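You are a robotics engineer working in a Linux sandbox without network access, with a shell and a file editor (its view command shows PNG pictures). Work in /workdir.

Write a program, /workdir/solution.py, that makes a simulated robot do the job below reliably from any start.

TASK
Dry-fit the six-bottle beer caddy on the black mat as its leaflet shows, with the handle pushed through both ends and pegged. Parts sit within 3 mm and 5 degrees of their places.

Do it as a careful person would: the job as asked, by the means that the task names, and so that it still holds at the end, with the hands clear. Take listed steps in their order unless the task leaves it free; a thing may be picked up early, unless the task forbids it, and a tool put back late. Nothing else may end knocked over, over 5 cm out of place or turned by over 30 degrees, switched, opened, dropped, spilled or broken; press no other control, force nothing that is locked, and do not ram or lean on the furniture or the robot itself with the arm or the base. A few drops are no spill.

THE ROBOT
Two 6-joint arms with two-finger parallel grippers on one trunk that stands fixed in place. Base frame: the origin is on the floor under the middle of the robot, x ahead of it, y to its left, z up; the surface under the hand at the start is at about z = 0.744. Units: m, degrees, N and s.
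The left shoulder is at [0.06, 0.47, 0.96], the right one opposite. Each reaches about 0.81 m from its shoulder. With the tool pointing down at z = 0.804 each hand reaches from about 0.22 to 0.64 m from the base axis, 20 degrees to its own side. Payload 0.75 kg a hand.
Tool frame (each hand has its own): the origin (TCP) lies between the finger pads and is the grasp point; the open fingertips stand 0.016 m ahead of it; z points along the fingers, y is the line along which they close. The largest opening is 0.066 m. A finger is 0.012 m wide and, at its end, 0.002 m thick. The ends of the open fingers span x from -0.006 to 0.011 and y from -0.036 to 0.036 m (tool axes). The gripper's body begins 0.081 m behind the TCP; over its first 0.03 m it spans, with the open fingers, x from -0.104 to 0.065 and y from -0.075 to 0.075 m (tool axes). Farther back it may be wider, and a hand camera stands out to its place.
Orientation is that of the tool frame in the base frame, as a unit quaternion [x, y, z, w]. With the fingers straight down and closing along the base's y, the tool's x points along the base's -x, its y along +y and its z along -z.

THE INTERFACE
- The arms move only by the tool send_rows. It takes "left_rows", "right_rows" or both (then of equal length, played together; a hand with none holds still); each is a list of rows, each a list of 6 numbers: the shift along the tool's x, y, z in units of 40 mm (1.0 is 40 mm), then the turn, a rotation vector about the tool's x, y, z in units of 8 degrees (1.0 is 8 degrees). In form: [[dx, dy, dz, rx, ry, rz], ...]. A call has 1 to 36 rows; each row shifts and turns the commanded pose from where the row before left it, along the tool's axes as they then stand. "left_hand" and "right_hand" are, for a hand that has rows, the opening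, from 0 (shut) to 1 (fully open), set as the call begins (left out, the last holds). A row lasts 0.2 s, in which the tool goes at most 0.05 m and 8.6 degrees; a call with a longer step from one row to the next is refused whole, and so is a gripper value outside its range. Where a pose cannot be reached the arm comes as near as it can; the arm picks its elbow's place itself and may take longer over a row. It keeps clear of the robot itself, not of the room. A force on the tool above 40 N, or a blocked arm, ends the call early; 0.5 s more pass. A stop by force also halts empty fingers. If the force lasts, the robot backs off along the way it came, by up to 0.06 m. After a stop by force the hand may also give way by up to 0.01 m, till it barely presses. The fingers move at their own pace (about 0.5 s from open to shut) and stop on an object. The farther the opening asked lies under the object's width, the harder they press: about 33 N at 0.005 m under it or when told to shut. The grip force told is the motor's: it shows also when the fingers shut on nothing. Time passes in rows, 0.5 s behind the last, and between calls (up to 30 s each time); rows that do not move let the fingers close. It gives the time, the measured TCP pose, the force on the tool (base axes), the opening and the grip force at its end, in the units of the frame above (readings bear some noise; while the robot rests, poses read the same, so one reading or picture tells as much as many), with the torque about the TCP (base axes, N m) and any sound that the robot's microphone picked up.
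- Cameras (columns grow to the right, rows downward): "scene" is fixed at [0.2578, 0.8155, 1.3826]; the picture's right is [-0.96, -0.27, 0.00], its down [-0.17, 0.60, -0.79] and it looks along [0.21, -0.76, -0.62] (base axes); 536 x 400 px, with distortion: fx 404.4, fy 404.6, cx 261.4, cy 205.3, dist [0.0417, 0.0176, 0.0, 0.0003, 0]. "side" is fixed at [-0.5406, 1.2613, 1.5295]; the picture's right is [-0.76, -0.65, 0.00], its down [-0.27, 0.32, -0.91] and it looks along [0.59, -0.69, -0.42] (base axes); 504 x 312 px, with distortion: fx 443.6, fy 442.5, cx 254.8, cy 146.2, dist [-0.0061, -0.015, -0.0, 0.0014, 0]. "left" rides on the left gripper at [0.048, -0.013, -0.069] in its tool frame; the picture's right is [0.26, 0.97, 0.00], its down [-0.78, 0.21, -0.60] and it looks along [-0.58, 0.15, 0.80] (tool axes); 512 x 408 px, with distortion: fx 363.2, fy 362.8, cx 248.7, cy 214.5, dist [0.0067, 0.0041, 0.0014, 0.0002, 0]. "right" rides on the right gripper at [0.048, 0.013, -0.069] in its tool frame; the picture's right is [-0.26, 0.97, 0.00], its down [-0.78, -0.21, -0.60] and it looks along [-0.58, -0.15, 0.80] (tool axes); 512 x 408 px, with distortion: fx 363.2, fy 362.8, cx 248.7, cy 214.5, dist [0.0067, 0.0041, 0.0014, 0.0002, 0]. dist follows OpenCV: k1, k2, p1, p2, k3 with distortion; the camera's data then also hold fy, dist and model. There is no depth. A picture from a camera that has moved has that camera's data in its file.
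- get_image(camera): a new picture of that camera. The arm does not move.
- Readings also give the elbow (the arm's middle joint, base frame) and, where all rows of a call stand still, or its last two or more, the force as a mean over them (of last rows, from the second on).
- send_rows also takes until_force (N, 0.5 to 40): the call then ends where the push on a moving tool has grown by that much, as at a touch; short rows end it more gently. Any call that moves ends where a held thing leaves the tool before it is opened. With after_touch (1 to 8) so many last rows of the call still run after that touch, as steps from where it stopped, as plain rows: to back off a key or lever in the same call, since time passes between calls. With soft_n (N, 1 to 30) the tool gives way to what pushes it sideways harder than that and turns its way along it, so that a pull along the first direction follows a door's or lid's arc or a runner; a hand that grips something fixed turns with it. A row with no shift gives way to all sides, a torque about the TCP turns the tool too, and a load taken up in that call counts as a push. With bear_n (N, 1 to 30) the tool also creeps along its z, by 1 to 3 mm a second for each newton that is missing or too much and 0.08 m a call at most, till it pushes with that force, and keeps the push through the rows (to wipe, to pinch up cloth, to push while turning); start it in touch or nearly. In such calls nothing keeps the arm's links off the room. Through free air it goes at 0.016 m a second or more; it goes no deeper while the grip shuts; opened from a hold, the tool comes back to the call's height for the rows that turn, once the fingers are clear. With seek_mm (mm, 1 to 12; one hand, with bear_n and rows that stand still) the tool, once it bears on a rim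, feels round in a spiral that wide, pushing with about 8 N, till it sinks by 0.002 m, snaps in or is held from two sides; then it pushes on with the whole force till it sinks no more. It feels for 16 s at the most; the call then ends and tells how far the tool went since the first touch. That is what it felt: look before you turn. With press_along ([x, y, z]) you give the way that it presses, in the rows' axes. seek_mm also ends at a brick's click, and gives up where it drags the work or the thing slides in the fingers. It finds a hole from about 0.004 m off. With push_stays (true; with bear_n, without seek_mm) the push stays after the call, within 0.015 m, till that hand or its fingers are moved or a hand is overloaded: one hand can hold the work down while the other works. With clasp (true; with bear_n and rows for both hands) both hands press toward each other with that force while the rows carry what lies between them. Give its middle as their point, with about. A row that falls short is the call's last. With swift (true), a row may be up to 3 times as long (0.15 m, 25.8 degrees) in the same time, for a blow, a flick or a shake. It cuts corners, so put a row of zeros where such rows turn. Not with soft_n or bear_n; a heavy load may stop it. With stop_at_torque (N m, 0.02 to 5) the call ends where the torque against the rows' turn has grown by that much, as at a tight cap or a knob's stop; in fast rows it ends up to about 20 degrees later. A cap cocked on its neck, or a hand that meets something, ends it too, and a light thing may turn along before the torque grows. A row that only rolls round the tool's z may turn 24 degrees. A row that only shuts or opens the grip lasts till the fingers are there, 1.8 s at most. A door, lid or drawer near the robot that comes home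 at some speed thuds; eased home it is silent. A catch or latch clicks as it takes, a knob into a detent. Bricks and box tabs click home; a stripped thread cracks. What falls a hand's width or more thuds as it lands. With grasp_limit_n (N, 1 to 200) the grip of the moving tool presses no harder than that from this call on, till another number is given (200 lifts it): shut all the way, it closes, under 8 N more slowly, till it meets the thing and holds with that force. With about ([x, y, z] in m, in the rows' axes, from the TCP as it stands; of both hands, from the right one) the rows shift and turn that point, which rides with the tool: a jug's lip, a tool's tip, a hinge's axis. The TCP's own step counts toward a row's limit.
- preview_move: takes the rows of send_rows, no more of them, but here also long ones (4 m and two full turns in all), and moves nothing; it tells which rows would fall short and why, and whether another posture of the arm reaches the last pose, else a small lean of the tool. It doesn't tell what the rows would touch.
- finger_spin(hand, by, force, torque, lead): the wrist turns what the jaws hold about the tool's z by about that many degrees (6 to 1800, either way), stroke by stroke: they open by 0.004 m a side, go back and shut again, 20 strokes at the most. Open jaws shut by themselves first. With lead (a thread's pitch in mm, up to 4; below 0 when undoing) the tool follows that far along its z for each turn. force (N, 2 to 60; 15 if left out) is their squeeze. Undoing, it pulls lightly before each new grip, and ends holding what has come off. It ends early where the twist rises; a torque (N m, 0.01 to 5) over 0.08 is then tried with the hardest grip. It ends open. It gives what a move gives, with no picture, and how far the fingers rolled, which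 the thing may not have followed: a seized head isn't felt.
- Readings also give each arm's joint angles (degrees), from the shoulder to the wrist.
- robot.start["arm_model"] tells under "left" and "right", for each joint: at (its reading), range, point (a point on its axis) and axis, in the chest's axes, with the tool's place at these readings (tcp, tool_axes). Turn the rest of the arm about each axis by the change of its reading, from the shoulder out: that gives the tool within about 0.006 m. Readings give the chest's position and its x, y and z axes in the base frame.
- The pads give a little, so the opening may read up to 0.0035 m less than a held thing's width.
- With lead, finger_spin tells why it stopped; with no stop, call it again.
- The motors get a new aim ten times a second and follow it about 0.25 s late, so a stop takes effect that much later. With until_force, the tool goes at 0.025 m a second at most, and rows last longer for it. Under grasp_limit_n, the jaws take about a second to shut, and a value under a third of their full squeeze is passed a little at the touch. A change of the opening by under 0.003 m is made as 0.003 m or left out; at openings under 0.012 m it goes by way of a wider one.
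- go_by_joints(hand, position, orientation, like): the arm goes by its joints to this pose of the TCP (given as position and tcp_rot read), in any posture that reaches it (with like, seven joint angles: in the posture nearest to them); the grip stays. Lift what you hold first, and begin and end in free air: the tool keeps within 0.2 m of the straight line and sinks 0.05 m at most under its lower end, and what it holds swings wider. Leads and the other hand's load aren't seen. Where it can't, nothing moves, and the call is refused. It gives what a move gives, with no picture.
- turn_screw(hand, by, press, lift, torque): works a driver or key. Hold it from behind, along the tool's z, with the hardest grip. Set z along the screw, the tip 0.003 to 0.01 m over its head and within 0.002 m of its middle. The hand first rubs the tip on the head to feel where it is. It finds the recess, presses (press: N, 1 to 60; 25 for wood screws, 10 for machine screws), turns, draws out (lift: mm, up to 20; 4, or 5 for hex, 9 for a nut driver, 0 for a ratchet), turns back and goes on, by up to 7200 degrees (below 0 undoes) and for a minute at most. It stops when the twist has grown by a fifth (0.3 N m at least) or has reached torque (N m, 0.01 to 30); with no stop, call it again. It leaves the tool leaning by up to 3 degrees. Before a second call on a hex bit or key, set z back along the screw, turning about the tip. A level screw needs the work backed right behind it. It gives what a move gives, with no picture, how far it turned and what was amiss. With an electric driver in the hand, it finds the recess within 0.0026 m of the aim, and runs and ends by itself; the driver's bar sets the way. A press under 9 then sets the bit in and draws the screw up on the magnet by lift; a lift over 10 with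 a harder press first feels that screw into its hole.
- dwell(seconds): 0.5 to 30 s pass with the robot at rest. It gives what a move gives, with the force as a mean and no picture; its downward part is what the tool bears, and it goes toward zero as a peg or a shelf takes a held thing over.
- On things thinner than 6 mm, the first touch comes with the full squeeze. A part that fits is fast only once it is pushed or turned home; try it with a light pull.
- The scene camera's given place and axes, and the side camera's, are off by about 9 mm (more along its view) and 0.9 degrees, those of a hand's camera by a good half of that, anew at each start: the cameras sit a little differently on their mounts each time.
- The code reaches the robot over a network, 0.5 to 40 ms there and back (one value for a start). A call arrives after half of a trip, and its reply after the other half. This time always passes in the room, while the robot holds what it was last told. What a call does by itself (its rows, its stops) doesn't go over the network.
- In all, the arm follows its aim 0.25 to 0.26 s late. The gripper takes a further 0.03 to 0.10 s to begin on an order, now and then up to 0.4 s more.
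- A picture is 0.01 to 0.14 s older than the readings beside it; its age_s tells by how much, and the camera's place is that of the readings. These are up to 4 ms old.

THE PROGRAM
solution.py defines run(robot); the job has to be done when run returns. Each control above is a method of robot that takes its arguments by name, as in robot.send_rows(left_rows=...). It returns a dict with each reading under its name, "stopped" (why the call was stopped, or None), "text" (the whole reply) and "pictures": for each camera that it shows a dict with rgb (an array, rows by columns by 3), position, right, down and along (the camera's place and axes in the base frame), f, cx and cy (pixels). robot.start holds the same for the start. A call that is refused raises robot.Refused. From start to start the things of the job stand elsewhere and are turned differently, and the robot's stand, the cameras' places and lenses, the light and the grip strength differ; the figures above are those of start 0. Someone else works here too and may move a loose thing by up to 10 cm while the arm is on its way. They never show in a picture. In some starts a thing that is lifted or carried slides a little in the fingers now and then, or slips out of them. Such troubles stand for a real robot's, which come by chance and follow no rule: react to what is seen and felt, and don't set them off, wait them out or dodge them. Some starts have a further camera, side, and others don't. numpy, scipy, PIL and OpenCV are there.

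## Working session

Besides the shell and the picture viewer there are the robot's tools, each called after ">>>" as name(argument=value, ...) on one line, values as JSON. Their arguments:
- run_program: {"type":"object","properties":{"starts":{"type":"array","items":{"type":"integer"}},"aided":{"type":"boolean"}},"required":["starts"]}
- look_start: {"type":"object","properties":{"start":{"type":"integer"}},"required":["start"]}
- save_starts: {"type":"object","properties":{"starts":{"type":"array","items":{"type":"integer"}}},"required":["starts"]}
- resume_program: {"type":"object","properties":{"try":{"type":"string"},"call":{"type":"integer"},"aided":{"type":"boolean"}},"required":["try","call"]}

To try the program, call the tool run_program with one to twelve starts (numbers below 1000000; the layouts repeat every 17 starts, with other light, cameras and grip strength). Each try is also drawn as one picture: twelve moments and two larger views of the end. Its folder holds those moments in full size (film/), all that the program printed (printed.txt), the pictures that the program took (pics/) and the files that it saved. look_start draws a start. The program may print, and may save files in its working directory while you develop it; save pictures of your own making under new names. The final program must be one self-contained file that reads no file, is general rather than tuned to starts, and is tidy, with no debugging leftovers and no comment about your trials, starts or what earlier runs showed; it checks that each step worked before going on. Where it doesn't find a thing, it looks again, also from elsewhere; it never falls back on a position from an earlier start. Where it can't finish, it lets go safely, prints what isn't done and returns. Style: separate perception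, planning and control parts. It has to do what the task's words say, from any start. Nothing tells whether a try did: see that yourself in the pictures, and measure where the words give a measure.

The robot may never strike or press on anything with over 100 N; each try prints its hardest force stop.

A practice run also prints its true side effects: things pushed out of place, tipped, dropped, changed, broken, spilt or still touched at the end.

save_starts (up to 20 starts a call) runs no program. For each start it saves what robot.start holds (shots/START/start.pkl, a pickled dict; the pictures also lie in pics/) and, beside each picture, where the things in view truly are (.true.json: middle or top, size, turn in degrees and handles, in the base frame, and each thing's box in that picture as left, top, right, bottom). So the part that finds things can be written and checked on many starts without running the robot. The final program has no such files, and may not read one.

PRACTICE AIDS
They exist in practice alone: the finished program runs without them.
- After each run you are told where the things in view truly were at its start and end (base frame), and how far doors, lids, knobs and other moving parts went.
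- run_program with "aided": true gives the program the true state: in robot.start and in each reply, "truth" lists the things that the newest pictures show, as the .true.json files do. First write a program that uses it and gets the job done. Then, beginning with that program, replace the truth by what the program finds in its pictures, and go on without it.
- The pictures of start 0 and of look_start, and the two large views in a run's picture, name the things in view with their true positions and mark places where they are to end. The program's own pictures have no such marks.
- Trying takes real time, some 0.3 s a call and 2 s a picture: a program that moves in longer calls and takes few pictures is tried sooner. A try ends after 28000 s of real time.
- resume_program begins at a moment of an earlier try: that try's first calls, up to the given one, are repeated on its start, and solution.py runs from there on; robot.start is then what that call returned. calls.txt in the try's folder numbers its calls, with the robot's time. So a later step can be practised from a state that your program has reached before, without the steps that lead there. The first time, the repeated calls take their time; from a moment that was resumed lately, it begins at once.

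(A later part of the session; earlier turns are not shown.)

```bash
cd /workdir && cat src/n_job.py src/j_look.py src/k_drive.py
```

```text
# ---------------------------------------------------------------- control: the whole job

def misfit(world, part, place, point=(0, 0, 0)):
    """How far a point of a part is from its place, the angle by which the part is turned, and the twin that is nearest."""
    errors = inv(world.floor.pose @ place) @ part.pose @ part.kind.twins
    angles = norm(rotvec(errors))
    nearest = np.argmin(angles)
    return norm(apply(errors[nearest], point) - point), angles[nearest], part.kind.twins[nearest]


def first_look(robot):
    """Finds the bench; if the first pictures do not show it, from higher up."""
    start = robot.start
    for _ in range(4):
        support, world, sightings = first_sight(start)
        if support > 0.42:
            return world, sightings
        rows = [[0, 0, -0.4, 0, 0, 0.5]] * 2 + [[0] * 6]
        start = robot.send_rows(left_rows=rows, right_rows=rows)
        start["pictures"] = {name: robot.get_image(camera=name)["pictures"][name] for name in robot.start["pictures"]}
    raise Trouble("the kit was not found")


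class Job:
    """Follows the leaflet, and mends what goes wrong on the way."""

    TRIES = 10
    ASKEW = 3.7 * DEG  # the turn of the floor on the mat that brings the far slots within reach

    def __init__(self, robot):
        self.world, self.sightings = first_look(robot)
        self.crew = Crew(robot, self.world)

    def persist(self, step, *arguments):
        for tries in range(self.TRIES):
            try:
                if tries:
                    self.recover()
                return step(*arguments)
            except (Trouble, self.crew.robot.Refused, np.linalg.LinAlgError) as trouble:
                print("Trouble:", trouble)
        raise Trouble("too many tries have failed")

    def recover(self):
        """Opens the fingers that hold nothing, and looks at the caddy and at what is held."""
        for hand, drive in self.crew.drives.items():
            if drive.shut and not self.world.held(hand):
                drive.grip(hand.opening + SPARE)
        self.world.floor.disturb(spread((1, 1, 0), (0, 0, 0.5)))
        for hand in self.world.hands.values():
            part = self.world.held(hand)
            if part:
                part.disturb(Handling.SLIDE * 3, hand.pose @ frame(place=PAD))
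                self.crew.look(hand.name, part)

    def take_stock(self, parts):
        sightings, self.sightings = self.sightings, []
        Search(self.crew, sightings).run(parts)

    def survey(self):
        for sighting in self.sightings:
            if sighting.name in HANDS:
                sighting.review()
        self.take_stock(self.world.parts())

    def set_floor(self):
        world = self.world
        side = 1 if world.bench.pose[1, 3] > 0.04 else -1
        for _ in range(4):
            self.take_stock([world.floor])
            if world.floor.lost:
                raise Trouble("the floor was not found")
            target = world.mat.pose @ shift(x=-MM) @ frame(rz(side * self.ASKEW)) @ ON_MAT
            if world.floor.pose[:3, 0] @ target[:3, 0] < 0:
                world.floor.relabel(FLOOR.twins[1])
            ends = np.outer([1, -1], [0.125, 0, 0])
            misses = norm((apply(world.floor.pose, ends) - apply(target, ends))[:, :2])
            if misses.max() < 1.8 * MM:
                return
            for hand, miss in zip(("right", "left"), misses):
                if miss > 1.5 * MM:
                    Handling(self.crew, world.floor, None, []).drag(world.hands[hand], target)

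    def adopt(self, part, place):
        """Counts a part as fitted if it sits in a place, and otherwise as loose."""
        distance, angle, twin = misfit(self.world, part, place)
        sits = not part.lost and distance < 2.8 * MM and angle < 10 * DEG
        part.attach(self.world.floor if sits else self.world.bench)
        part.place = place if sits else None
        if sits:
            part.relabel(twin)
        return sits

    def choose(self, kind, place, failed):
        """The part to take next: rather one that is in the way, and not one that has others on it or has failed."""
        def cost(part):
            others = Boxes.join([TABLE, *[each.boxes for each in self.world.loose() if each is not part and not each.lost]])
            buried = part.shape.boxes.at(moved(part.pose, 25 * MM * EZ)).clearance(others, 0) < 0
            return failed.count(part) + 1.5 * buried + min(misfit(self.world, part, place)[0], 0.15) * 20

        parts = [part for part in self.world.loose(kind) if not part.lost]
        if not parts:
            raise Trouble(f"no {kind.name} was found")
        return min(parts, key=cost)

    def fill(self, kind, fittings, place, failed):
        world = self.world
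        part = next((part for part in world.parts(kind) if isinstance(part.parent, Hand) or part.place is place), None)
        if part is None:
            self.take_stock([part for part in world.loose() if not (part.lost and part.sought and part.kind is not kind)])
            if any(self.adopt(part, place) for part in world.loose(kind)):
                return
            part = self.choose(kind, place, failed)
        if part.place is None:
            handling = Handling(self.crew, part, place, fittings(world, place))
            try:
                handling.run()
            except NoWay:
                failed.append(part)
                if failed.count(part) % 3 == 0 and isinstance(part.parent, Hand):
                    handling.put_down()
                raise
        Search(self.crew).check(part)
        if not self.adopt(part, place):
            raise Trouble(f"the {kind.name} does not sit in its place")

    def inspect(self):
        """Looks at the caddy from both ends."""
        for hand in self.world.idle():
            panel = min(self.world.fitted(PANEL), key=lambda each: norm(each.pose[:3, 3] - hand.linkage.shoulder))
            self.crew.inspect(panel)

    def let_go(self):
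        for hand in self.world.hands.values():
            if self.world.held(hand):
                Handling(self.crew, self.world.held(hand), None, []).put_down()
        for hand in self.world.hands.values():
            self.crew.rest(hand)

    def steps(self):
        return [(self.survey,), (self.set_floor,),
                *[(self.fill, kind, fittings, kind.places[k], []) for kind, fittings, numbers in STEPS for k in numbers],
                (self.inspect,)]

    def report(self):
        faults = [f"a {part.kind.name} is not fitted" for part in self.world.parts() if part.place is None]
        for part in self.world.fitted():
            distance, angle, _ = misfit(self.world, part, part.place, part.shape.middle)
            if distance > 3 * MM or angle > 5 * DEG + np.pi / len(part.kind.twins) * (part.kind is PEG):
                faults.append(f"a {part.kind.name} sits {distance / MM:.1f} mm and {angle / DEG:.1f} degrees off")
        print("Not done: " + "; ".join(faults) if faults else "The caddy is assembled.")

    def run(self):
        try:
            for step in self.steps():
                self.persist(*step)
        except Trouble as trouble:
            print("Giving up:", trouble)
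        with suppress(Trouble):
            self.persist(self.let_go)
        self.report()


def run(robot):
    try:
        job = Job(robot)
    except Trouble as trouble:
        print("Nothing is done:", trouble)
    else:
        job.run()


# ---------------------------------------------------------------- planning: where to look from

class Question:
    """How a frame stands against others. Each term is another frame, a pose, and the tolerance in its axes."""

    def __init__(self, world, frame_, *terms):
        self.world, self.frame, self.terms = world, frame_, terms
        self.point = terms[0][1][:3, 3]
        roots = [each.root for each in (frame_, *[term[0] for term in terms]) if isinstance(each, Body)]
        self.bodies = [body for body in world.present() if body.root in roots and norm(body.pose[:3, 3] - self.point) < 0.35]

    def doubt(self, cov=None):
        """What is open of the answer, as a share of the tolerance."""
        rows = np.vstack([self.frame.against(other, at) / tolerance[:, None] for other, at, tolerance in self.terms])
        variances = np.sum(rows @ (self.world.belief.cov if cov is None else cov) * rows, 1)
        return np.sum(variances ** 2) ** 0.25


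@contextmanager
def supposing(world, hand, q):
    """Lets the world be, for a while, as if the arm stood at these joint angles."""
    saved, read = world.belief.save(), hand.parent.read
    hand.move(hand.reading_for(q))
    try:
        yield
    finally:
        world.belief.restore(saved)
        hand.parent.read = read


@contextmanager
def doubting(world, part):
    """Lets the world be, for a while, as if a part were only roughly known."""
    saved, lost, part.lost = world.belief.save(), part.lost, False
    part.disturb(spread(4, 4))
    try:
        yield
    finally:
        world.belief.restore(saved)
        part.lost = lost


class Lookout:
    """Finds the posture from which a hand's camera tells the most."""

    def __init__(self, world, hand, used=()):
        """used: places of cameras whose lines of sight are to be avoided."""
        self.world, self.hand, self.camera, self.used = world, hand, world.cameras[hand.name], used
        self.rng = np.random.default_rng()

    def eyes(self, point, ranges, number=8000):
        """Camera poses all around a point that look at it."""
        sights = unit(self.rng.normal(size=(number, 3)))
        sights[:, 2] = 0.1 - np.abs(sights[:, 2])
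        along = unit(sights + self.rng.normal(0, 0.12, (number, 3)))
        right = unit(np.cross(along, self.rng.normal(size=(number, 3))))
        return frame(np.stack([right, np.cross(along, right), along], 2), point - sights * self.rng.uniform(*ranges, (number, 1)))

    def postures(self, space, eyes, point, count):
        """Free postures for some of the camera poses, rather those that are near the point and have it in plain sight."""
        q = self.hand.linkage.joints(eyes @ inv(self.camera.value))
        fresh = np.all([unit(eyes[:, :3, 3] - point) @ unit(place - point) < np.cos(28 * DEG) for place in self.used], 0)
        rows = np.flatnonzero((self.hand.linkage.leeway(q) > 4 * DEG) & fresh)[:1200]
        rows = rows[space.clearance(q[rows]) >= 0.8 * space.SAFE]
        screens = Boxes.join([Space.arm_of(self.world.other(self.hand), margin=0), *[body.boxes for body in self.world.present()]])
        places = eyes[rows, :3, 3]
        ends = point + 0.02 * unit(places - point)
        hidden = [screens.entry(place, end[None])[0] < 1 for place, end in zip(places[:300], ends)]
        costs = (space.length(self.hand.q, q[rows]) * 0.5 + 4 * norm(places - point) + self.rng.exponential(0.4, len(rows)))[:300]
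        return q[rows[np.argsort(costs + 0.7 * np.array(hidden))[:count]]]

    def promise(self, question):
        """The doubt that a picture from the present posture would leave."""
        sighting = Sighting(self.world, self.hand.name, self.world.pictures[self.hand.name])
        seen = sighting.stretches(question.bodies, spacing=24, margin=15)
        if len(seen) < 3:
            return question.doubt()
        return question.doubt(self.world.belief.narrowed(seen.rows, sighting.worth(seen, 0.7)))

    def best(self, space, question):
        """The best posture for a question, and the doubt that it leaves."""
        may_stay = space.clearance(self.hand.q) >= 0.6 * space.SAFE and not self.used
        found = [(np.log(self.promise(question)), self.hand.q)] if may_stay else []
        eyes = self.eyes(question.point, (0.13, 0.38))
        for count in (20, 12):
            for q in self.postures(space, eyes, question.point, count):
                effort = 0.1 + 0.15 * space.length(self.hand.q, q)
                with supposing(self.world, self.hand, q):
                    found.append((np.log(self.promise(question)) + effort, q))
            if not found:
                raise NoWay("there is no place to look from")
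            found.sort(key=lambda each: each[0])
            steps = self.rng.normal(size=(150, 6)) * spread(25, 8)
            eyes = self.hand.linkage.tool(found[0][1]) @ self.camera.value @ frame(Rotation.from_rotvec(steps[:, 3:]).as_matrix(), steps[:, :3])
        return found[0][1], np.exp(found[0][0])

    def widest(self, space, unseen):
        """The posture that shows the most of what has not been seen yet, and how much that is."""
        found = [(0, self.hand.q)]
        for point in self.rng.choice(unseen.points, 6, p=unseen.odds / unseen.odds.sum()):
            for q in self.postures(space, self.eyes(point, (0.25, 0.42), 1500), point, 5):
                shown = unseen.shown(self.world.pictures[self.hand.name], self.hand.linkage.tool(q) @ self.camera.value, self.hand, q)
                found.append((unseen.odds @ shown / (1 + 0.3 * space.length(self.hand.q, q)), q))
        return max(found, key=lambda each: each[0])


class Unseen:
    """The spots of the bench where a lost part may still be."""

    def __init__(self, world, last):
        self.world = world
        x, y = grid(np.arange(-0.3, 0.17, 0.03), np.arange(-0.43, 0.6, 0.03))
        above = apply(world.bench.pose, np.c_[x, y, np.full(len(x), 0.4)])
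        self.things = Boxes.join([TABLE.at(world.bench.pose), *[body.boxes for body in world.present()]])
        drops = np.array([min(self.things.entry(point, point[None] - 0.5 * EZ)[0], 0.8) for point in above])
        self.points = above - np.outer(0.5 * drops - 10 * MM, EZ)
        self.odds = 1 + 8 * np.exp(-0.5 * (norm((self.points - last)[:, :2]) / 0.1) ** 2)

    def shown(self, picture, eye, hand, q):
        """Which spots a hand's camera has in plain sight."""
        points = local(eye, self.points)
        screens = Boxes.join([self.things, *[FINGERS[side].boxes.at(hand.linkage.tool(q) @ shift(y=side * FULL_OPEN / 2)) for side in FINGERS]])
        near = picture.inside(picture.project(points), 15) & (points[:, 2] > 0.05) & (norm(points) < 0.55)
        near[near] = np.isinf(screens.entry(eye[:3, 3], self.points[near]))
        return near

    def strike(self, sighting):
        if sighting.name in HANDS:
            eye, hand = self.world.bench.pose @ sighting.eye, self.world.hands[sighting.name]
            q = hand.linkage.joints(eye @ inv(sighting.camera.value))
            self.odds[self.shown(sighting.picture, eye, hand, q)] *= 0.15


# ---------------------------------------------------------------- control: moving the soft arms

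class Lead:
    """How far each joint's command has to run ahead of the joint, learnt as the arm moves.

    Its terms: friction against the joint's way, sag under the arm's weight and under the load, a bias, and a local rest."""

    LOCAL = np.array([0.05, 0.15, 0.15, 0.12, 0.12, 0.1]) * DEG

    def __init__(self, linkage):
        self.linkage = linkage
        self.value = np.array([[0.15, 0, 0, 0], [0.81, -0.1, -0.25, -0.27], [0.4, -0.05, -0.3, -0.09],
                               [0.13, -0.69, -1.5, 0], [0.12, -0.25, -1, -0.1], [0.1, 0, -1.5, 0]]) * DEG
        doubt = np.array([[0.07, 0, 0, 0.08], [0.2, 0.04, 0.15, 0.2], [0.15, 0.06, 0.2, 0.2],
                          [0.07, 0.3, 1, 0.15], [0.07, 0.25, 0.7, 0.15], [0.07, 0, 1, 0.15]]) * DEG
        self.value = np.c_[self.value, np.zeros(6)]
        self.cov = np.array([np.diag(np.square(row)) for row in np.c_[doubt, self.LOCAL]])
        self.way, self.q = np.zeros(6), np.zeros(6)
        self.load = (0.0, np.zeros(3))  # its weight, and its centre in the tool's axes

    def kept(self, q):
        return np.exp(-norm(q - self.q) / 0.7)

    def terms(self, q, way):
        centre = apply(self.linkage.tool(q), self.load[1])
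        load = -self.load[0] * np.r_[EZ, np.cross(centre, EZ)] @ self.linkage.screws(q)
        return np.c_[way, self.linkage.loads(q), load, np.ones(6), np.full(6, self.kept(q))]

    def at(self, q, way):
        return np.sum(self.terms(q, way) * self.value, 1)

    def learn(self, q, way, lead, joints):
        kept, self.q = self.kept(q), q
        self.value[:, -1] *= kept
        self.cov[:, -1] *= kept
        self.cov[:, :, -1] *= kept
        self.cov[:, -1, -1] += (1 - kept ** 2) * self.LOCAL ** 2
        for j, terms in zip(np.flatnonzero(joints), self.terms(q, way)[joints]):
            gain = self.cov[j] @ terms / (terms @ self.cov[j] @ terms + (0.06 * DEG) ** 2)
            self.value[j] += gain * np.clip(lead[j] - terms @ self.value[j], -0.7 * DEG, 0.7 * DEG)
            self.cov[j] -= np.outer(gain, terms @ self.cov[j])


class Drive:
    """Moves one arm so that its tool truly gets to where it is sent."""

    def __init__(self, robot, world, hand):
        self.robot, self.world, self.hand, self.linkage = robot, world, hand, hand.linkage
        self.lead = Lead(hand.linkage)
        self.aim = self.linkage.tool(hand.parent.read)
        self.shut = False
        self.drift = np.inf  # how many calls ago the commanded pose was set outright

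    def sync(self):
        """Sets the commanded pose outright, since rows only tell changes to it."""
        aim = self.aim
        if np.isinf(self.drift):
            aim = self.linkage.tool(self.hand.parent.read + self.lead.at(self.hand.parent.read, np.zeros(6)))
        try:
            reply = self.robot.go_by_joints(hand=self.hand.name, position=aim[:3, 3].tolist(),
                                            orientation=Rotation.from_matrix(aim[:3, :3]).as_quat().tolist(),
                                            like=np.insert(self.hand.parent.read / DEG, 2, 0).tolist())
        except self.robot.Refused:
            return
        self.world.follow(reply)
        self.aim, self.drift = aim, 0

    def send(self, aims, opening=None, **options):
        """Plays rows through commanded poses."""
        rows = []
        for aim in aims:
            step = gap(self.aim, aim)
            count = int(max(norm(step[:3]) / 0.049, norm(step[3:]) / (8.5 * DEG))) + 1
            for k in range(count):
                pose = blend(self.aim, aim, 1 / (count - k))
                rows.append((gap(self.aim, pose) / spread(40, 8)).tolist())
                self.aim = pose
        if opening is not None:
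            self.shut = opening == 0
            options[self.hand.name + "_hand"] = float(np.clip(opening / FULL_OPEN, 0, 1))
        for first in range(0, len(rows), 36):
            reply = self.robot.send_rows(**{self.hand.name + "_rows": rows[first:first + 36]}, **options)
            self.world.follow(reply)
            self.drift += 1
            if reply["stopped"]:
                self.aim, self.drift = self.linkage.tool(self.hand.parent.read), np.inf
            for hand in self.world.hands.values():
                part = self.world.held(hand)
                if part and hand.opening < EMPTY:
                    self.world.lose(part)
                    raise Trouble(f"the {part.kind.name} slipped out of the {hand.name} hand")
            if reply["stopped"]:
                raise Trouble(f"the {self.hand.name} arm was stopped: {reply['stopped']}")

    def play(self, path, opening=None, free=True):
        """Leads the joints through true angles, one set for each row."""
        part = self.world.held(self.hand)
        self.lead.load = (part.kind.weight, apply(part.value, part.kind.centre)) if part and part.kind is not FLOOR else (0.0, np.zeros(3))
        begin = last = self.hand.parent.read
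        command, way, aims = self.linkage.joints(self.aim), self.lead.way, []
        travelled = np.zeros(6)
        for q in path:
            read = self.hand.reading_for(q)
            moving = np.abs(read - last) > np.where(np.sign(read - last) == way, 0.02, 0.06) * DEG
            turned = moving & (np.sign(read - last) != way)
            travelled = np.where(turned, 0, travelled) + np.abs(read - last) * moving
            way, last = np.where(moving, np.sign(read - last), way), np.where(moving, read, last)
            command = np.where(moving, read + self.lead.at(read, way), command)
            aims.append(self.linkage.tool(command))
        self.lead.way = way
        self.send(aims, opening)
        read = self.hand.parent.read
        if free and np.isfinite(self.drift):
            self.lead.learn(read, way, command - read, (travelled > 0.04 * DEG) & (np.abs(read - begin) > 0.04 * DEG))

    def travel(self, space, corners, opening=None):
        """Goes through free air along a route."""
        if self.drift > (30 if space.load else 5) and space.clearance(self.hand.q) >= 0.6 * space.SAFE:
            self.sync()
        self.play(space.paced(corners), opening)

    def glide(self, poses, pace=8 * MM, opening=None, free=True):
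        """Goes in straight lines through tool poses, by so much in each row."""
        line, last = [], self.hand.pose
        for pose in poses:
            step = gap(last, pose)
            count = int(max(norm(step[:3]), norm(step[3:]) * 0.2) / pace) + 1
            line += [blend(last, pose, (k + 1) / count) for k in range(count)]
            last = pose
        self.play(self.linkage.joints(np.array(line + line[-1:])), opening, free)

    def settle(self, pose, at, tolerance, tries=4):
        """Trims the tool to a pose, within a tolerance at the pose 'at'. Shoulder and elbow turn back only if they must."""
        for _ in range(tries):
            miss = gap(np.eye(4), inv(at) @ pose @ inv(self.hand.pose) @ at) / tolerance
            if np.abs(miss).max() < 1:
                return True
            rows = adjoint(inv(at)) @ self.linkage.screws(self.hand.q) / tolerance[:, None]
            choices = []
            for stiff in ((), (1,), (2,), (1, 2)):
                ease = np.where(np.isin(np.arange(6), stiff), 1e-4, 0.7) * DEG
                step = np.linalg.solve(rows.T @ rows + np.diag(ease ** -2), rows.T @ miss)
                back = (step * self.lead.way < -0.01 * DEG)[1:3]
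                choices.append((np.abs(rows @ step - miss).max() + 0.6 * back.sum(), step))
            self.play([self.hand.q + min(choices, key=lambda choice: choice[0])[1]] * 2)
        return False

    def grip(self, opening, **options):
        self.send([self.aim], opening, **options)
```

```bash
cd /workdir && cat src/g_space.py src/h_fit.py
```

```text
# ---------------------------------------------------------------- planning: free space and ways through it

class Trouble(Exception):
    """A step did not work out."""


class NoWay(Trouble):
    """No plan was found, and nothing has moved."""


class Space:
    """What one arm, with what it carries, has to keep clear of."""

    SWEEP = np.array([0.65, 0.65, 0.5, 0.22, 0.3, 0.16])  # about how far each joint moves the hand, m per radian
    SAFE = 25 * MM

    def __init__(self, world, hand, opening=None, load=None, ignored=(), others=None):
        """load: (part, its pose in the tool's axes); others: boxes in the place of the other arm."""
        self.linkage = hand.linkage
        self.gripper = hand.linkage.hand(hand.opening if opening is None else opening)
        self.load = load and load[0].shape.boxes.at(load[1])
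        self.sweep = self.SWEEP + (norm(self.load.poses[:, :3, 3]) + norm(self.load.halves)).max() * 0.6 if load else self.SWEEP
        ignored = [*ignored, load and load[0]]
        things = [body.boxes.grown(world.slack(body)) for body in world.present() if body not in ignored]
        bench = Boxes.join([TABLE, SURROUNDINGS.grown(5 * MM), *[STRAYS] * world.searching]).at(world.bench.pose)
        self.obstacles = Boxes.join([TRUNK, bench, *things, *([self.arm_of(world.other(hand))] if others is None else others)])

    @staticmethod
    def arm_of(hand, q=None, opening=None, margin=8 * MM):
        q = hand.q if q is None else q
        gripper = hand.linkage.hand(hand.opening if opening is None else opening)
        return Boxes.join([hand.linkage.links(q).grown(margin), gripper.at(hand.linkage.tool(q)).grown(margin)])

    def clearance(self, q, enough=SAFE):
        """The least gap that the arm and its load keep; -1 beyond the joints' limits."""
        upper, fore, wrist, tool = self.linkage.frames(q)
        upper, fore, wrist = (boxes.at(pose) for boxes, pose in zip(Linkage.LINKS, (upper, fore, wrist)))
        carried = Boxes.join([self.gripper, self.load] if self.load else [self.gripper]).at(tool)
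        out = np.minimum(Boxes.join([fore, wrist, carried]).clearance(self.obstacles, enough), carried.clearance(upper, enough))
        if self.load:
            out = np.minimum(out, self.load.at(tool).clearance(fore, enough))
        return np.where(self.linkage.leeway(q) < 0, -1, out)

    def reach(self, tools, enough=SAFE):
        """For rows of tool poses that follow each other: the joint angles, and the least clearance of each row."""
        q = self.linkage.joints(tools)
        good = np.all(self.linkage.leeway(q) > 0, -1) & np.all(np.abs(np.diff(q, axis=-2)) < 40 * DEG, (-1, -2))
        clear = np.full(good.shape, -1.0)
        if good.any():
            clear[good] = self.clearance(q[good], enough).min(-1)
        return q, clear

    def length(self, a, b):
        return norm((b - a) * self.sweep)

    def route(self, start, goal, patience=1500):
        """Corners of a free way in joint space. Near its ends the way may be as narrow as they are."""
        ends = np.array([start, goal])
        floors = np.minimum(self.clearance(ends), self.SAFE)
        if floors[1] < 0:
            raise NoWay("the goal is not free")
        floors = floors - 0.3 * np.abs(floors) - 0.2 * MM
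        rng = np.random.default_rng(0)

        def free_part(a, b):
            """The last free point on the line from a to b."""
            line = np.linspace(a, b, int(self.length(a, b) / 0.012) + 2)[1:]
            needed = np.minimum((floors + 0.12 * self.length(line[:, None], ends)).min(1), self.SAFE)
            for first in range(0, len(line), 24):
                blocked = np.flatnonzero(self.clearance(line[first:first + 24]) < needed[first:first + 24])
                if len(blocked):
                    return line[first + blocked[0] - 3] if first + blocked[0] >= 3 else a
            return b

        def joined(a, b):
            return np.array_equal(free_part(a, b), b)

        def escape(end):
            """A point up from an end, or back along its fingers."""
            tool = self.linkage.tool(end)
            away = unit(rng.uniform(0, 1) * EZ - rng.uniform(0, 1) * tool[:3, 2] + rng.normal(0, 0.25, 3))
            return self.linkage.joints(moved(tool, away * rng.uniform(0.03, 0.2)))

        if joined(start, goal):
            return [start, goal]
        trees = [[(end, None)] for end in ends]

        def grow(tree, aim):
            near = int(np.argmin(self.length(np.array([node for node, _ in tree]), aim)))
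            new = free_part(tree[near][0], aim)
            if not np.array_equal(new, tree[near][0]):
                tree.append((new, near))
            return np.array_equal(new, aim)

        def branch(tree):
            nodes, k = [], len(tree) - 1
            while k is not None:
                nodes.append(tree[k][0])
                k = tree[k][1]
            return nodes

        for turn in range(patience):
            side = turn % 2
            if turn < 8 or rng.random() < 0.4:
                aim = escape(trees[side][rng.integers(len(trees[side]))][0])
            else:
                aim = start + (goal - start) * rng.random() + rng.normal(0, min(0.25 + turn / 150, 1), 6) * [0.6, 0.6, 0.6, 1, 1, 1]
            size = len(trees[side])
            grow(trees[side], np.clip(aim, *(self.linkage.LIMITS + [0.01, -0.01]).T))
            if len(trees[side]) > size and grow(trees[1 - side], trees[side][-1][0]):
                return self.shortened(branch(trees[0])[::-1] + branch(trees[1])[1:], joined, rng)
        raise NoWay("no free way was found")

    def shortened(self, corners, joined, rng):
        for turn in range(16):
            k = 0
            while turn % 5 == 0 and k < len(corners) - 2:
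                if joined(corners[k], corners[k + 2]):
                    del corners[k + 1]
                else:
                    k += 1
            if len(corners) > 2:
                k = rng.integers(1, len(corners) - 1)
                cut = corners[k] + (corners[k + rng.choice([-1, 1])] - corners[k]) * rng.uniform(0.2, 0.7)
                if joined(corners[k - 1], cut) and joined(cut, corners[k + 1]):
                    corners[k] = cut
        return corners

    def paced(self, corners):
        """Joint angles for each row along a way: slowly where it is narrow, with a rest at each corner."""
        rows = []
        for a, b in zip(corners, corners[1:]):
            line = np.linspace(a, b, int(self.length(a, b) / 0.01) + 3)
            tools = self.linkage.tool(line)
            pace = np.clip(self.clearance(line, 0.05)[1:] * 0.9, 0.012, 0.044)
            turned = norm(rotvec(inv(tools[:-1]) @ tools[1:]))
            time_at = np.r_[0, np.cumsum(np.maximum(norm(np.diff(tools[:, :3, 3], axis=0)) / pace, turned / (8 * DEG)) + 1e-6)]
            shares = np.interp(np.linspace(0, time_at[-1], int(time_at[-1]) + 2)[1:], time_at, np.linspace(0, 1, len(line)))
            rows += [a + (b - a) * share for share in (*shares, 1)]
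        return np.array(rows)


# ---------------------------------------------------------------- planning: how each part goes in

def offset(point, place, turn=(0, 0, 0)):
    """A turn (degrees) about a point of a part, and then a shift (both mm)."""
    return moved(about(np.array(point) * MM, rot(np.array(turn) * DEG)), np.array(place) * MM)


class Stage:
    """One stroke of a fitting: the part's poses, as offsets from its seat, on the way into one support."""

    def __init__(self, mate, tolerance, path, slack, way=-EZ):
        """tolerance: of the first pose, or None where the joint guides; slack: how short (mm) the stroke may end."""
        self.mate, self.tolerance, self.path, self.slack, self.way = mate, tolerance, path, slack * MM, way


class Fitting:
    """One manner of putting a part into its place."""

    def __init__(self, world, place, mates, entry, stages, cost=0.0, end=0):
        """mates: (support, point of the joint in the seated part's axes); stages: a function of the wiggle (mm);
        end: the end of the part that the hand should keep away from."""
        self.world, self.place, self.entry, self.stages, self.cost, self.end = world, place, entry, stages, cost, end
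        self.mates = [(support, np.array(point) * MM) for support, point in mates]

    def seat(self, mate=0):
        """The part's pose when it sits in its supports as these stand."""
        nominal = self.world.floor.pose @ self.place
        points = np.array([point for _, point in self.mates])
        sockets = np.array([local(nominal, apply(support.pose @ inv(support.place) @ self.place, point))
                            for support, point in self.mates])
        turn = rot(np.cross(unit(points[-1] - points[0]), unit(sockets[-1] - sockets[0])))
        return nominal @ frame(turn, sockets[mate] - turn @ points[mate])

    def outline(self):
        """The part's poses from the entry on, without the wiggles."""
        poses = [self.entry]
        for pose in (pose for stage in self.stages(0) for pose in (stage.path[0], stage.path[-1])):
            count = int(norm(gap(poses[-1], pose) / spread(35, 15)) + 0.9)
            poses += [blend(poses[-1], pose, (k + 1) / count) for k in range(count)] or []
        return self.seat() @ np.array([*poses[:-1], pose])


def panel_fittings(world, place):
    tip = (0, 0, -16)

    def stages(wiggle):
        lean = (2.5, 0, 0)
        strokes = [(0, 0, 21), (0, 0, 14.5), (0, wiggle, 13.5), (0, -wiggle, 12.5), (0, 0, 9)]
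        path = [offset(tip, stroke, lean) for stroke in strokes]
        return [Stage(0, spread((1, 0.35, 2), (1, 1, 0.3)), path, 4),
                Stage(0, None, [path[-1], offset(tip, (0, 0, 6)), offset(tip, (0, 0, -2))], 4)]

    return [Fitting(world, place, [(world.floor, tip)], offset(tip, (0, 0, 45)), stages)]


def long_divider_fittings(world, place):
    """It passes between the end panels askew, and may lean toward the robot until it stands in the groove."""
    foot = (0, 0, 0)

    def fitting(lean, skew_):
        def pose(across, up, turn=0):
            return offset(foot, (0, across, up), (0, 0, turn)) @ offset(foot, (0, 0, 0), (lean, 0, 0))

        def stages(wiggle):
            path = [pose(0, 12, skew_ / 3), pose(0, 11), pose(0, 4.5), pose(wiggle, 3.5), pose(-wiggle, 2.5), pose(0, 0)]
            return [Stage(0, spread((0.6, 0.5, 2), (2, 0.4, 0.4)), path, 5)]

        return Fitting(world, place, [(world.floor, foot)], pose(0, 25, skew_), stages, lean / 10)

    return [fitting(lean, skew_) for lean in (0, 8, 14, 19, 24) for skew_ in (27, -27)]


def short_divider_fittings(world, place):
    top = (0, 0, 70)

    def stages(wiggle):
        strokes = [(0, 0, 75), (0, 0, 67), (wiggle / 2, wiggle / 2, 66), (-wiggle / 2, -wiggle / 2, 65), (0, 0, 58)]
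        path = [offset(top, stroke) for stroke in strokes]
        return [Stage(0, spread((0.8, 0.8, 2), 0.7), path, 6), Stage(0, None, [path[-1], offset(top, (0, 0, -2))], 4)]

    return [Fitting(world, place, [(world.fitted(LONG)[0], top)], offset(top, (0, 0, 100)), stages)]


def panel_mates(world, place, end, height):
    """The joints with both end panels, the one at the given end first."""
    panels = sorted(world.fitted(PANEL), key=lambda panel: -end * panel.place[0, 3])
    return [(panel, (side * MORTISE, 0, height - place[2, 3] / MM)) for panel, side in zip(panels, (end, -end))]


def spanning(end, height, along, first, second, across=0):
    """The offset of a part between the panels whose ends are so much (mm) above the height."""
    return offset((0, 0, 0), (along, across, height + (first + second) / 2), (0, end * (first - second) / (2 * MORTISE) / -DEG, 0))


def slat_fittings(world, place):
    """One shoulder goes in first and leans its panel outward a little, which makes room for the other.

    The tenons are then laid against the posts, which lead them into the slots."""
    lift, outward = 118 - place[2, 3] / MM, np.sign(place[1, 3])

    def fitting(end, drop):
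        def stages(wiggle):
            strokes = [(-3, -0.7, 5, 14), (-3, -0.7, -10, 6), (0.5 + wiggle, -0.4, -10, 5), (0.5 + wiggle, -0.4, -10, -9),
                       (0, wiggle, -11, -11), (0, wiggle, -21, -21), (0, 0.5, -27, -27)]
            path = [spanning(end, lift, end * along, first, second, outward * across) for along, across, first, second in strokes]
            return [Stage(0, spread((0.7, 0.7, 2), (1, 0.5, 0.25)), path, 6),
                    Stage(0, None, [path[-1], shift(z=(drop - 1) * MM)], 4)]

        return Fitting(world, place, panel_mates(world, place, end, 100), spanning(end, lift, 0, 25, 30), stages, drop / 15, end)

    return [fitting(end, drop) for end in (1, -1) for drop in (*range(0, int(lift) - 30, 22), lift - 26)]


def rail_fittings(world, place):
    def fitting(end):
        def stages(wiggle):
            first = [(0, 4, 17), (0, -1.5, 12), (wiggle, -2.5, 11), (-wiggle, -3.5, 10), (0, -7, 6)]
            second = [(0, -7, 5), (0, -8, -1.5), (wiggle, -9, -2.5), (-wiggle, -9, -3.5), (0, -11, -9), (0, -16, -16)]
            return [Stage(mate, spread((0.35, 0.8, 2), (1, 0.5, 0.25)),
                          [spanning(end, 15, end * along, a, b) for along, a, b in strokes], 4)
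                    for mate, strokes in enumerate((first, second))]

        return Fitting(world, place, panel_mates(world, place, end, 105), spanning(end, 15, 0, 25, 35), stages, end=end)

    return [fitting(end) for end in (1, -1)]


def handle_fittings(world, place):
    def fitting(end):
        def pose(reached, across=0, up=0):
            return offset((0, 0, 0), (end * (reached - 147.3), across, up + 0.75))

        def stages(wiggle):
            def through(mate, face):
                strokes = [(-5, 0, 0), (1.5, 0, 0), (2, wiggle, wiggle), (2.5, -wiggle, wiggle), (3, -wiggle, -wiggle),
                           (3.5, wiggle, -wiggle), (4, 0, 0), (9, 0, 0)]
                return Stage(mate, spread((2, 0.35, 0.35), 0.6), [pose(face + a, b, c) for a, b, c in strokes], 4, end * EX)

            return [through(0, -118), Stage(0, None, [pose(-109), pose(90)], 8, end * EX), through(1, 106),
                    Stage(1, None, [pose(115), pose(147.3)], 0.9, end * EX)]

        return Fitting(world, place, panel_mates(world, place, -end, 216.1), pose(-150), stages, end=end)

    return [fitting(end) for end in (1, -1)]


def peg_fittings(world, place):
    tip = (0, 0, -26)

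    def fitting(drop):
        def stages(wiggle):
            strokes = [(0, 0, 30), (0, 0, 24.5), (wiggle, 0, 24), (0, wiggle, 23.5), (-wiggle, 0, 23), (0, -wiggle, 22.5),
                       (0, 0, 22), (0, 0, 17)]
            path = [offset(tip, stroke) for stroke in strokes]
            return [Stage(0, spread((0.3, 0.3, 2), (1.5, 1.5, 30)), path, 4), Stage(0, None, [path[-1], shift(z=drop * MM)], 4)]

        return Fitting(world, place, [(world.fitted(HANDLE)[0], tip)], offset(tip, (0, 0, 55)), stages, drop / 15)

    return [fitting(drop) for drop in (1, 8, 15)]


# The leaflet's steps after the floor: a kind, its fittings, and which of its places are filled, the far ones first.
STEPS = [(PANEL, panel_fittings, (0, 1)), (LONG, long_divider_fittings, (0,)), (SHORT, short_divider_fittings, (0, 1)),
         (PALE, slat_fittings, (0, 1)), (RED, slat_fittings, (0, 1)), (PALE, slat_fittings, (2, 3)),
         (RAIL, rail_fittings, (0, 1)), (HANDLE, handle_fittings, (0,)), (PEG, peg_fittings, (0, 1))]
```

```bash
cd /workdir && cat src/i_grip.py; cat dev/ed.py dev/lg.sh; ls runs | tail
```

```text
# ---------------------------------------------------------------- planning: grips and hand-overs

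class Pinch:
    """Grips across one pair of a part's faces, as tool poses in the part's axes. Its twins give further ones."""

    def __init__(self, kind, axis, width, centres, cost=0.0):
        self.width, self.cost = width * MM, cost
        flips, angles = grid([0, np.pi], np.arange(0, 360, 7.5) * DEG)
        turns = np.roll(np.eye(3), axis - 1, 0) @ rz(flips) @ ry(angles)
        poses = frame(turns, np.array(centres)[:, None] * MM - turns @ PAD).reshape(-1, 4, 4)
        gripper = Linkage("left").hand(self.width + 2 * MM)
        palm = Linkage("left").palm.grown(8 * MM)
        self.poses = poses[Boxes.join([gripper, palm]).at(poses).clearance(kind.shape.boxes, MM) > 0]


def flat(xs, zs):
    return [(x, 0, z) for x in xs for z in zs]


def slat_pinches(kind):
    return [Pinch(kind, 1, 12, flat((0, 18, 55, 75, 97), (0,)) + flat((0, 18, 55, 75), (7,))),
            Pinch(kind, 1, 5.8, flat((114, 125.5), (-2,)), 0.3), Pinch(kind, 2, 26, flat((0, 50, 95), (0,)), 1)]


PINCHES = {
    FLOOR: [Pinch(FLOOR, 0, 13.6, [(125.2, 0, -3)])],
    PANEL: [Pinch(PANEL, 1, 12, flat((0, 16, 32), (100, 130, 160)) + flat((0, 14), (190,)) + flat((55,), (60, 90))),
            Pinch(PANEL, 0, 55, flat((0,), (214,)), 2)],
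    LONG: [Pinch(LONG, 1, 6, flat((0, 12, 23, 49, 62, 78, 95), (66, 50)))],
    SHORT: [Pinch(SHORT, 1, 6, flat((0, 20, 40, 57), (61, 48)))],
    PALE: slat_pinches(PALE), RED: slat_pinches(RED),
    RAIL: [Pinch(RAIL, 1, 32, flat((0, 40, 80, 105, 126.5), (0,))),
           Pinch(RAIL, 2, 11, [(x, y, 0) for x in (0, 50, 90, 125) for y in (0, 8)], 0.3)],
    HANDLE: [Pinch(HANDLE, 1, 18, flat((0, 50, 100, 138), (0,))), Pinch(HANDLE, 2, 18, flat((0, 50, 100, 140), (0,)))],
    PEG: [Pinch(PEG, 1, 15, flat((0,), (7, 13, 19))), Pinch(PEG, 1, 8, flat((0,), (-13,)), 1.5)]}
SPARE = 8 * MM  # how much wider than the part the fingers open, at the least


class Hold:
    """One hand's grip on a part."""

    def __init__(self, hand, grip, width, cost=0.0, fitting=None):
        self.hand, self.grip, self.width, self.cost, self.fitting = hand, grip, width, cost, fitting
        self.pose = None  # of the part when the hand takes it over from the other
        self.twin = None  # the turn of the part's axes that the fitting takes


def width_across(kind, grip):
    """How wide the part is between the fingers of a grip."""
    pinches = PINCHES[kind]
    tips = (kind.twins @ grip @ frame(place=PAD))[:, None]
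    apart = [np.min(norm((tips - pinch.poses @ frame(place=PAD))[..., :3, :] * [0, 0.05, 0, 1]).sum(-1)) for pinch in pinches]
    return pinches[int(np.argmin(apart))].width


def shortfall(value, enough):
    return np.where(value < 0, np.inf, np.clip(1 - value / enough, 0, 1) ** 2)


def strain(kind, poses, grips):
    """The cost of the twist that a part's weight puts on the fingers."""
    tools = poses @ grips
    lever = poses[..., :3, :3] @ kind.centre + poses[..., :3, 3] - tools[..., :3, 3] - tools[..., :3, :3] @ PAD
    torque = np.einsum("...ji,...j->...i", tools[..., :3, :3], np.cross(lever, -kind.weight * EZ))
    return np.sum((torque / [0.04, 0.08, 0.08]) ** 2, -1)


class Planner:
    """Chooses how a part gets from where it is into its place."""

    BACK = np.array([12, 30, 55, 85]) * MM
    WAYS = np.array([ry(angle * DEG) @ -EZ for angle in (0, 30, -30, 60, -60)])

    HAND_OVER = 3.0
    GRACE = 1.0 * MM  # by how much the boxes may overlap for a grip that is already taken

    def __init__(self, world, part, fittings):
        self.world, self.part, self.kind, self.fittings = world, part, part.kind, fittings
        self.rng = np.random.default_rng()
        self.expected = 0.0

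    def space(self, hand, width, others=()):
        return Space(self.world, hand, width + SPARE, ignored=[self.part], others=list(others))

    @staticmethod
    def rate(space, tools, grace=0.0):
        """The cost of rows of tool poses that follow each other."""
        q, clear = space.reach(tools, 12 * MM)
        return 4 * shortfall(clear + grace, 12 * MM) + 3 * shortfall(space.linkage.leeway(q).min(-1), 12 * DEG)

    def exits(self, space, tools, grips, grace=0.0):
        """For each tool pose the best straight way of the open fingers off the part, and its cost."""
        steps = frame(place=self.WAYS[:, None] * self.BACK[:, None])
        lines = tools[:, None, None] @ steps
        costs = self.rate(space, np.concatenate([np.broadcast_to(tools[:, None, None], lines[:, :, :1].shape), lines], 2), grace)
        free = space.gripper.at(grips[:, None] @ steps[:, -1]).clearance(self.kind.shape.boxes, 25 * MM)
        costs = 0.5 * costs + 2 * shortfall(free, 25 * MM) + 0.3 * (1 + self.WAYS[:, 2])
        best = np.argmin(costs, 1)
        return lines[np.arange(len(best)), best], costs[np.arange(len(best)), best]

    def options(self, hand, poses, end=0):
        """The cost of each twin of each grip, for a part that goes through the poses to where it rests."""
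        out = []
        for pinch in PINCHES[self.kind]:
            space, grips = self.space(hand, pinch.width), self.kind.twins[:, None] @ pinch.poses
            costs = pinch.cost + strain(self.kind, poses[-1], grips) + 0.5 * (end * grips[..., 0, 3] > 0.01)
            costs[space.linkage.leeway(space.linkage.joints(poses[-1] @ grips)) < 0] = np.inf
            good = np.isfinite(costs)
            costs[good] += np.where(space.reach((poses[-1] @ grips[good])[:, None], MM)[1] > 0, 0, np.inf)
            good = np.isfinite(costs)
            costs[good] += self.rate(space, poses @ grips[good][:, None])
            good = np.isfinite(costs) & (costs <= costs.min(0) + 0.3)
            costs[good] += self.exits(space, poses[-1] @ grips[good], grips[good])[1]
            out.append(np.where(good, costs, np.inf))
        return np.hstack(out)

    def lift(self):
        """The part's poses from where it is free of its neighbours down to where it rests."""
        poses = moved(self.part.pose, np.arange(0.025, 0.3, 0.015)[:, None] * EZ)
        others = Boxes.join([body.boxes for body in self.world.present() if body is not self.part])
        free = self.kind.shape.boxes.at(poses).clearance(others, 15 * MM) >= 15 * MM
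        return np.array([*poses[np.argmax(free)::-2], self.part.pose])

    def holds(self, hand, costs, fitting=None):
        """The grips that have a finite cost, each with its best twin, by their number."""
        pinches = [(pinch, pose) for pinch in PINCHES[self.kind] for pose in pinch.poses]
        twins = np.argmin(costs, 0)
        return {k: Hold(hand, self.kind.twins[twin] @ pinches[k][1], pinches[k][0].width, costs[twin, k], fitting)
                for k, twin in enumerate(twins) if np.isfinite(costs[twin, k])}

    def last_holds(self, hand):
        """For each grip with which the hand can fit the part, the hold in the best fitting."""
        found = {}
        for fitting in self.fittings:
            costs = self.options(hand, fitting.outline(), fitting.end) + fitting.cost
            for k, hold in self.holds(hand, costs, fitting).items():
                if k not in found or hold.cost < found[k].cost:
                    found[k] = hold
        return found

    def present_cost(self, fittings, twins, grace):
        """The least cost of fitting the part as it is held, and the fitting and the twin of the part that have it."""
        hand, grips = self.part.parent, twins @ inv(self.part.value)
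        space, best = self.space(hand, width_across(self.kind, grips[0])), (np.inf, None, None)
        for fitting in fittings:
            poses = fitting.outline()
            costs = (fitting.cost + 0.5 * (fitting.end * grips[:, 0, 3] > 0.01) + strain(self.kind, poses[-1], grips)
                     + self.rate(space, poses @ grips[:, None], grace) + self.exits(space, poses[-1] @ grips, grips, grace)[1])
            best = min(best, (costs.min(), fitting, twins[np.argmin(costs)]), key=lambda each: each[0])
        return best

    def present_hold(self):
        grip = inv(self.part.value)
        hold = Hold(self.part.parent, grip, width_across(self.kind, grip))
        hold.cost, hold.fitting, hold.twin = self.present_cost(self.fittings, self.kind.twins, self.GRACE)
        return hold

    def few(self, holds, count):
        """Some good holds, of differing sorts."""
        return sorted(holds, key=lambda hold: hold.cost + self.rng.exponential(1.5))[:count]

    def pairs(self, givers, takers):
        """Pairs of holds that leave each other room, with their cost, the cheapest first."""
        found = []
        for taker in takers:
            grips = self.kind.twins[self.rng.permutation(len(self.kind.twins))[:6]] @ taker.grip
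            fingers = taker.hand.linkage.hand(taker.width + 2 * SPARE).at(grips)
            for giver in givers:
                room = fingers.clearance(giver.hand.linkage.hand(giver.width + SPARE).at(giver.grip), 30 * MM)
                costs = giver.cost + taker.cost + 3 * shortfall(room - 3 * MM, 27 * MM)
                found += [(cost, giver, Hold(taker.hand, grip, taker.width, taker.cost, taker.fitting))
                          for cost, grip in zip(costs, grips) if np.isfinite(cost)]
        return sorted(found, key=lambda pair: pair[0])

    def meeting(self, giver, taker):
        """The cost and the part's pose for handing it from one hold to the other."""
        count = 1500
        turns = np.vstack([rz(self.rng.uniform(-np.pi, np.pi, count)) @ rx(self.rng.normal(0, 0.1, count)),
                           Rotation.random(count, self.rng).as_matrix()])
        middle = (giver.grip[:3, 3] + taker.grip[:3, 3]) / 2
        places = self.rng.uniform([0.3, -0.1, 0.93], [0.48, 0.1, 1.15], (len(turns), 3))
        poses = frame(turns, places - turns @ middle)
        ready = taker.grip @ shift(z=-self.BACK[-1])
        qs = [hold.hand.linkage.joints(poses @ grip) for hold, grip in ((giver, giver.grip), (taker, taker.grip), (taker, ready))]
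        costs = (2 * shortfall(np.min([giver.hand.linkage.leeway(q) for q in qs], 0) - 4 * DEG, 25 * DEG)
                 + 0.5 * (strain(self.kind, poses, giver.grip) + strain(self.kind, poses, taker.grip))
                 + 0.05 * np.sum((qs[0] - giver.hand.q) ** 2, 1) + 0.05 * np.sum(qs[1][:, 3:] ** 2, 1))
        for k in np.argsort(costs)[:8]:
            if np.isfinite(costs[k]):
                arms = [Space.arm_of(hold.hand, q[k], hold.width + SPARE, 0) for hold, q in zip((giver, taker), qs)]
                loaded = Space(self.world, giver.hand, load=(self.part, inv(giver.grip)), others=[taker.hand.linkage.links(qs[1][k])])
                taking = self.space(taker.hand, taker.width, [giver.hand.linkage.links(qs[0][k])])
                if min(loaded.clearance(qs[0][k], 0.04), taking.clearance(qs[1][k], 0.04)) >= 0.04:
                    ways = [self.exits(self.space(hold.hand, hold.width, [arm]), (poses[k] @ hold.grip)[None], hold.grip[None])[1][0]
                            for hold, arm in zip((giver, taker), arms[::-1])]
                    if np.isfinite(sum(ways)):
                        return costs[k] + sum(ways) / 2, poses[k]
        return np.inf, None

    def hand_over(self, pairs, tries=12):
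        """The cheapest of the first pairs that can meet: its cost and its two holds."""
        best = (np.inf, [])
        for number, (cost, giver, taker) in enumerate(pairs[:8 * tries]):
            if cost + self.HAND_OVER > best[0] or (number >= tries and best[1]):
                break
            more, taker.pose = self.meeting(giver, taker)
            best = min(best, (cost + more + self.HAND_OVER, [giver, taker]), key=lambda plan: plan[0])
        return best

    def plan(self):
        """The holds through which the part passes; the last one fits it. If it is held, the first is the present one."""
        hands = self.world.hands.values()
        if isinstance(self.part.parent, Hand):
            present = self.present_hold()
            plans = [(present.cost, [present])]
            if present.cost < self.expected + 3:
                return [present]
            firsts = {hand: {-1: Hold(hand, present.grip, present.width)} if hand is present.hand else {} for hand in hands}
        else:
            firsts, plans = {hand: self.holds(hand, self.options(hand, self.lift())) for hand in hands}, []
        lasts = {hand: self.last_holds(hand) for hand in hands}
        for hand in hands:
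            plans += [(first.cost + lasts[hand][k].cost, [first]) for k, first in firsts[hand].items() if k in lasts[hand]]
        for hand in hands:
            other = self.world.other(hand)
            least = sum(min((hold.cost for hold in holds.values()), default=np.inf) for holds in (firsts[hand], lasts[other]))
            if least + self.HAND_OVER < min((cost for cost, _ in plans), default=np.inf):
                plans.append(self.hand_over(self.pairs(self.few(firsts[hand].values(), 10), self.few(lasts[other].values(), 14))))
        if not any(np.isfinite(cost) for cost, _ in plans):
            plans = [self.by_way_of(self.world.other(hand), firsts[hand], lasts[hand]) for hand in hands]
        cost, holds = min(plans, key=lambda plan: plan[0])
        if not np.isfinite(cost):
            raise NoWay(f"no way was found to bring the {self.kind.name} into its place")
        self.expected = min(hold.cost for each in lasts.values() for hold in each.values())
        return holds

    def resting_place(self):
        """A pose in which the hand can set the part down flat, clear of everything else."""
        hand, shape, count = self.part.parent, self.kind.shape, 4000
        sides = np.array([rx(k * 90 * DEG) for k in range(4)] + [ry(90 * DEG), ry(-90 * DEG)])
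        heights = -np.min(sides[:, 2] @ shape.edges[:, 0].T, 1)
        tall = np.abs(sides[:, 2]) @ (shape.high - shape.low)
        side = self.rng.choice(np.flatnonzero(tall < 2.5 * tall.min()), count)
        places = np.c_[self.rng.uniform([-0.27, -0.4], [0.1, 0.5], (count, 2)), heights[side] + self.rng.choice([1, 5, 13, 23], count) * MM]
        poses = self.world.bench.pose @ frame(rz(self.rng.integers(8, size=count) * 45 * DEG) @ sides[side], places)
        space = Space(self.world, hand, hand.opening + SPARE, (self.part, self.part.value))
        lines = np.array([moved(poses, up * EZ) for up in (0.06, 0.03, 0)]).swapaxes(0, 1) @ inv(self.part.value)
        good = np.flatnonzero(space.reach(lines, MM)[1] > 0)
        if not len(good):
            raise NoWay(f"there is no room to put the {self.kind.name} down")
        return poses[good[np.argmin(places[good, 2] - heights[side[good]] + 0.02 * norm(poses[good, :3, 3] - self.part.pose[:3, 3]))]]

    def by_way_of(self, helper, firsts, lasts):
        """A plan in which one hand changes its grip while the helper holds the part."""
        costs = np.hstack([pinch.cost + strain(self.kind, np.eye(4), pinch.poses) for pinch in PINCHES[self.kind]])
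        middles = self.few(self.holds(helper, costs[None]).values(), 60)
        onward = [(middle, self.hand_over(self.pairs([middle], self.few(lasts.values(), 4)), 1)[0]) for middle in middles[:30] if lasts]
        takers = [Hold(helper, middle.grip, middle.width, cost) for middle, cost in onward if np.isfinite(cost)]
        return self.hand_over(self.pairs(self.few(firsts.values(), 6), takers))
def sub(p,*pairs):
    p='/workdir/'+p;s=open(p).read()
    for a,b in zip(pairs[::2],pairs[1::2]):
        assert a in s,(p,a)
        s=s.replace(a,b)
    open(p,'w').write(s)
def between(p,a,b,new):
    p='/workdir/'+p;s=open(p).read();i=s.index(a);j=s.index(b,i+1) if b else len(s)
    open(p,'w').write(s[:i]+new+s[j:])
#!/bin/bash
# lg.sh run [from] [to] : condensed log
f=$(ls -d /workdir/runs/$1*/ | head -1)log.txt
awk -v a=${2:-0} -v b=${3:-99999} '$1>=a && $1<=b' $f | sed 's/ lead \[[^]]*\]//; s/np.True_/T/; s/np.False_/F/; s/array//g; s/  */ /g' | cut -c1-${W:-190}
008_start2
009_start2
010_start2
011_start2
012_start2
013_start2
014_start2
016_start13
017_start13
017_start14
```

```bash
cd /workdir && grep -n "trust" src/*.py dev/*.py | grep -v "^dev/t[0-9]" 
```

```text
src/d_belief.py:133:        self.trust = 0.0  # how much edge (pixels) has lately spoken for its pose, less what has spoken against it
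src/d_belief.py:287:        part.lost, part.place, part.trust = True, np.eye(4) if part is self.floor else None, 0.0
src/e_track.py:5:SURE = 30  # the trust that a body needs
src/e_track.py:78:    def worth(self, seen, trust=1.0):
src/e_track.py:80:        trust = trust * np.minimum(seen.length / 10, 1) * np.where(seen.crowded(), 0.15, 1)
src/e_track.py:84:        return trust / (0.4 ** 2 + bias * np.bincount(edge, trust)[edge] / 2)
src/e_track.py:243:            body.trust = np.clip(body.trust + evidence.margin[0], -SURE, 3 * SURE)
src/l_crew.py:85:        while not part.lost and part.trust < SURE:
src/l_crew.py:86:            if len(used) == 2 or part.trust <= -SURE:
src/l_crew.py:89:                part.trust = max(part.trust, 0)
src/l_crew.py:127:            part.lost, part.trust = False, SURE
src/m_work.py:39:        part.trust = SURE / 2
src/m_work.py:41:        if part.trust < SURE / 2:
src/m_work.py:66:            part.trust = 0
src/m_work.py:103:        self.part.trust = 0
src/m_work.py:242:        part.place, part.trust = self.place, 0
dev/ex6.py:14:        for p in J.world.fitted(): say('END',nm(p),sp(gap(p.place,p.value) if p.kind is not FLOOR else gap(J.world.mat.pose@ON_MAT,p.pose)),'trust %.0f'%p.trust)
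dev/trace.py:71:wrap(Crew,'inspect',lambda C,p,*a:nm(p)+' trust %.0f'%p.trust,lambda C,r,p,*a:'trust %.0f'%p.trust)
```

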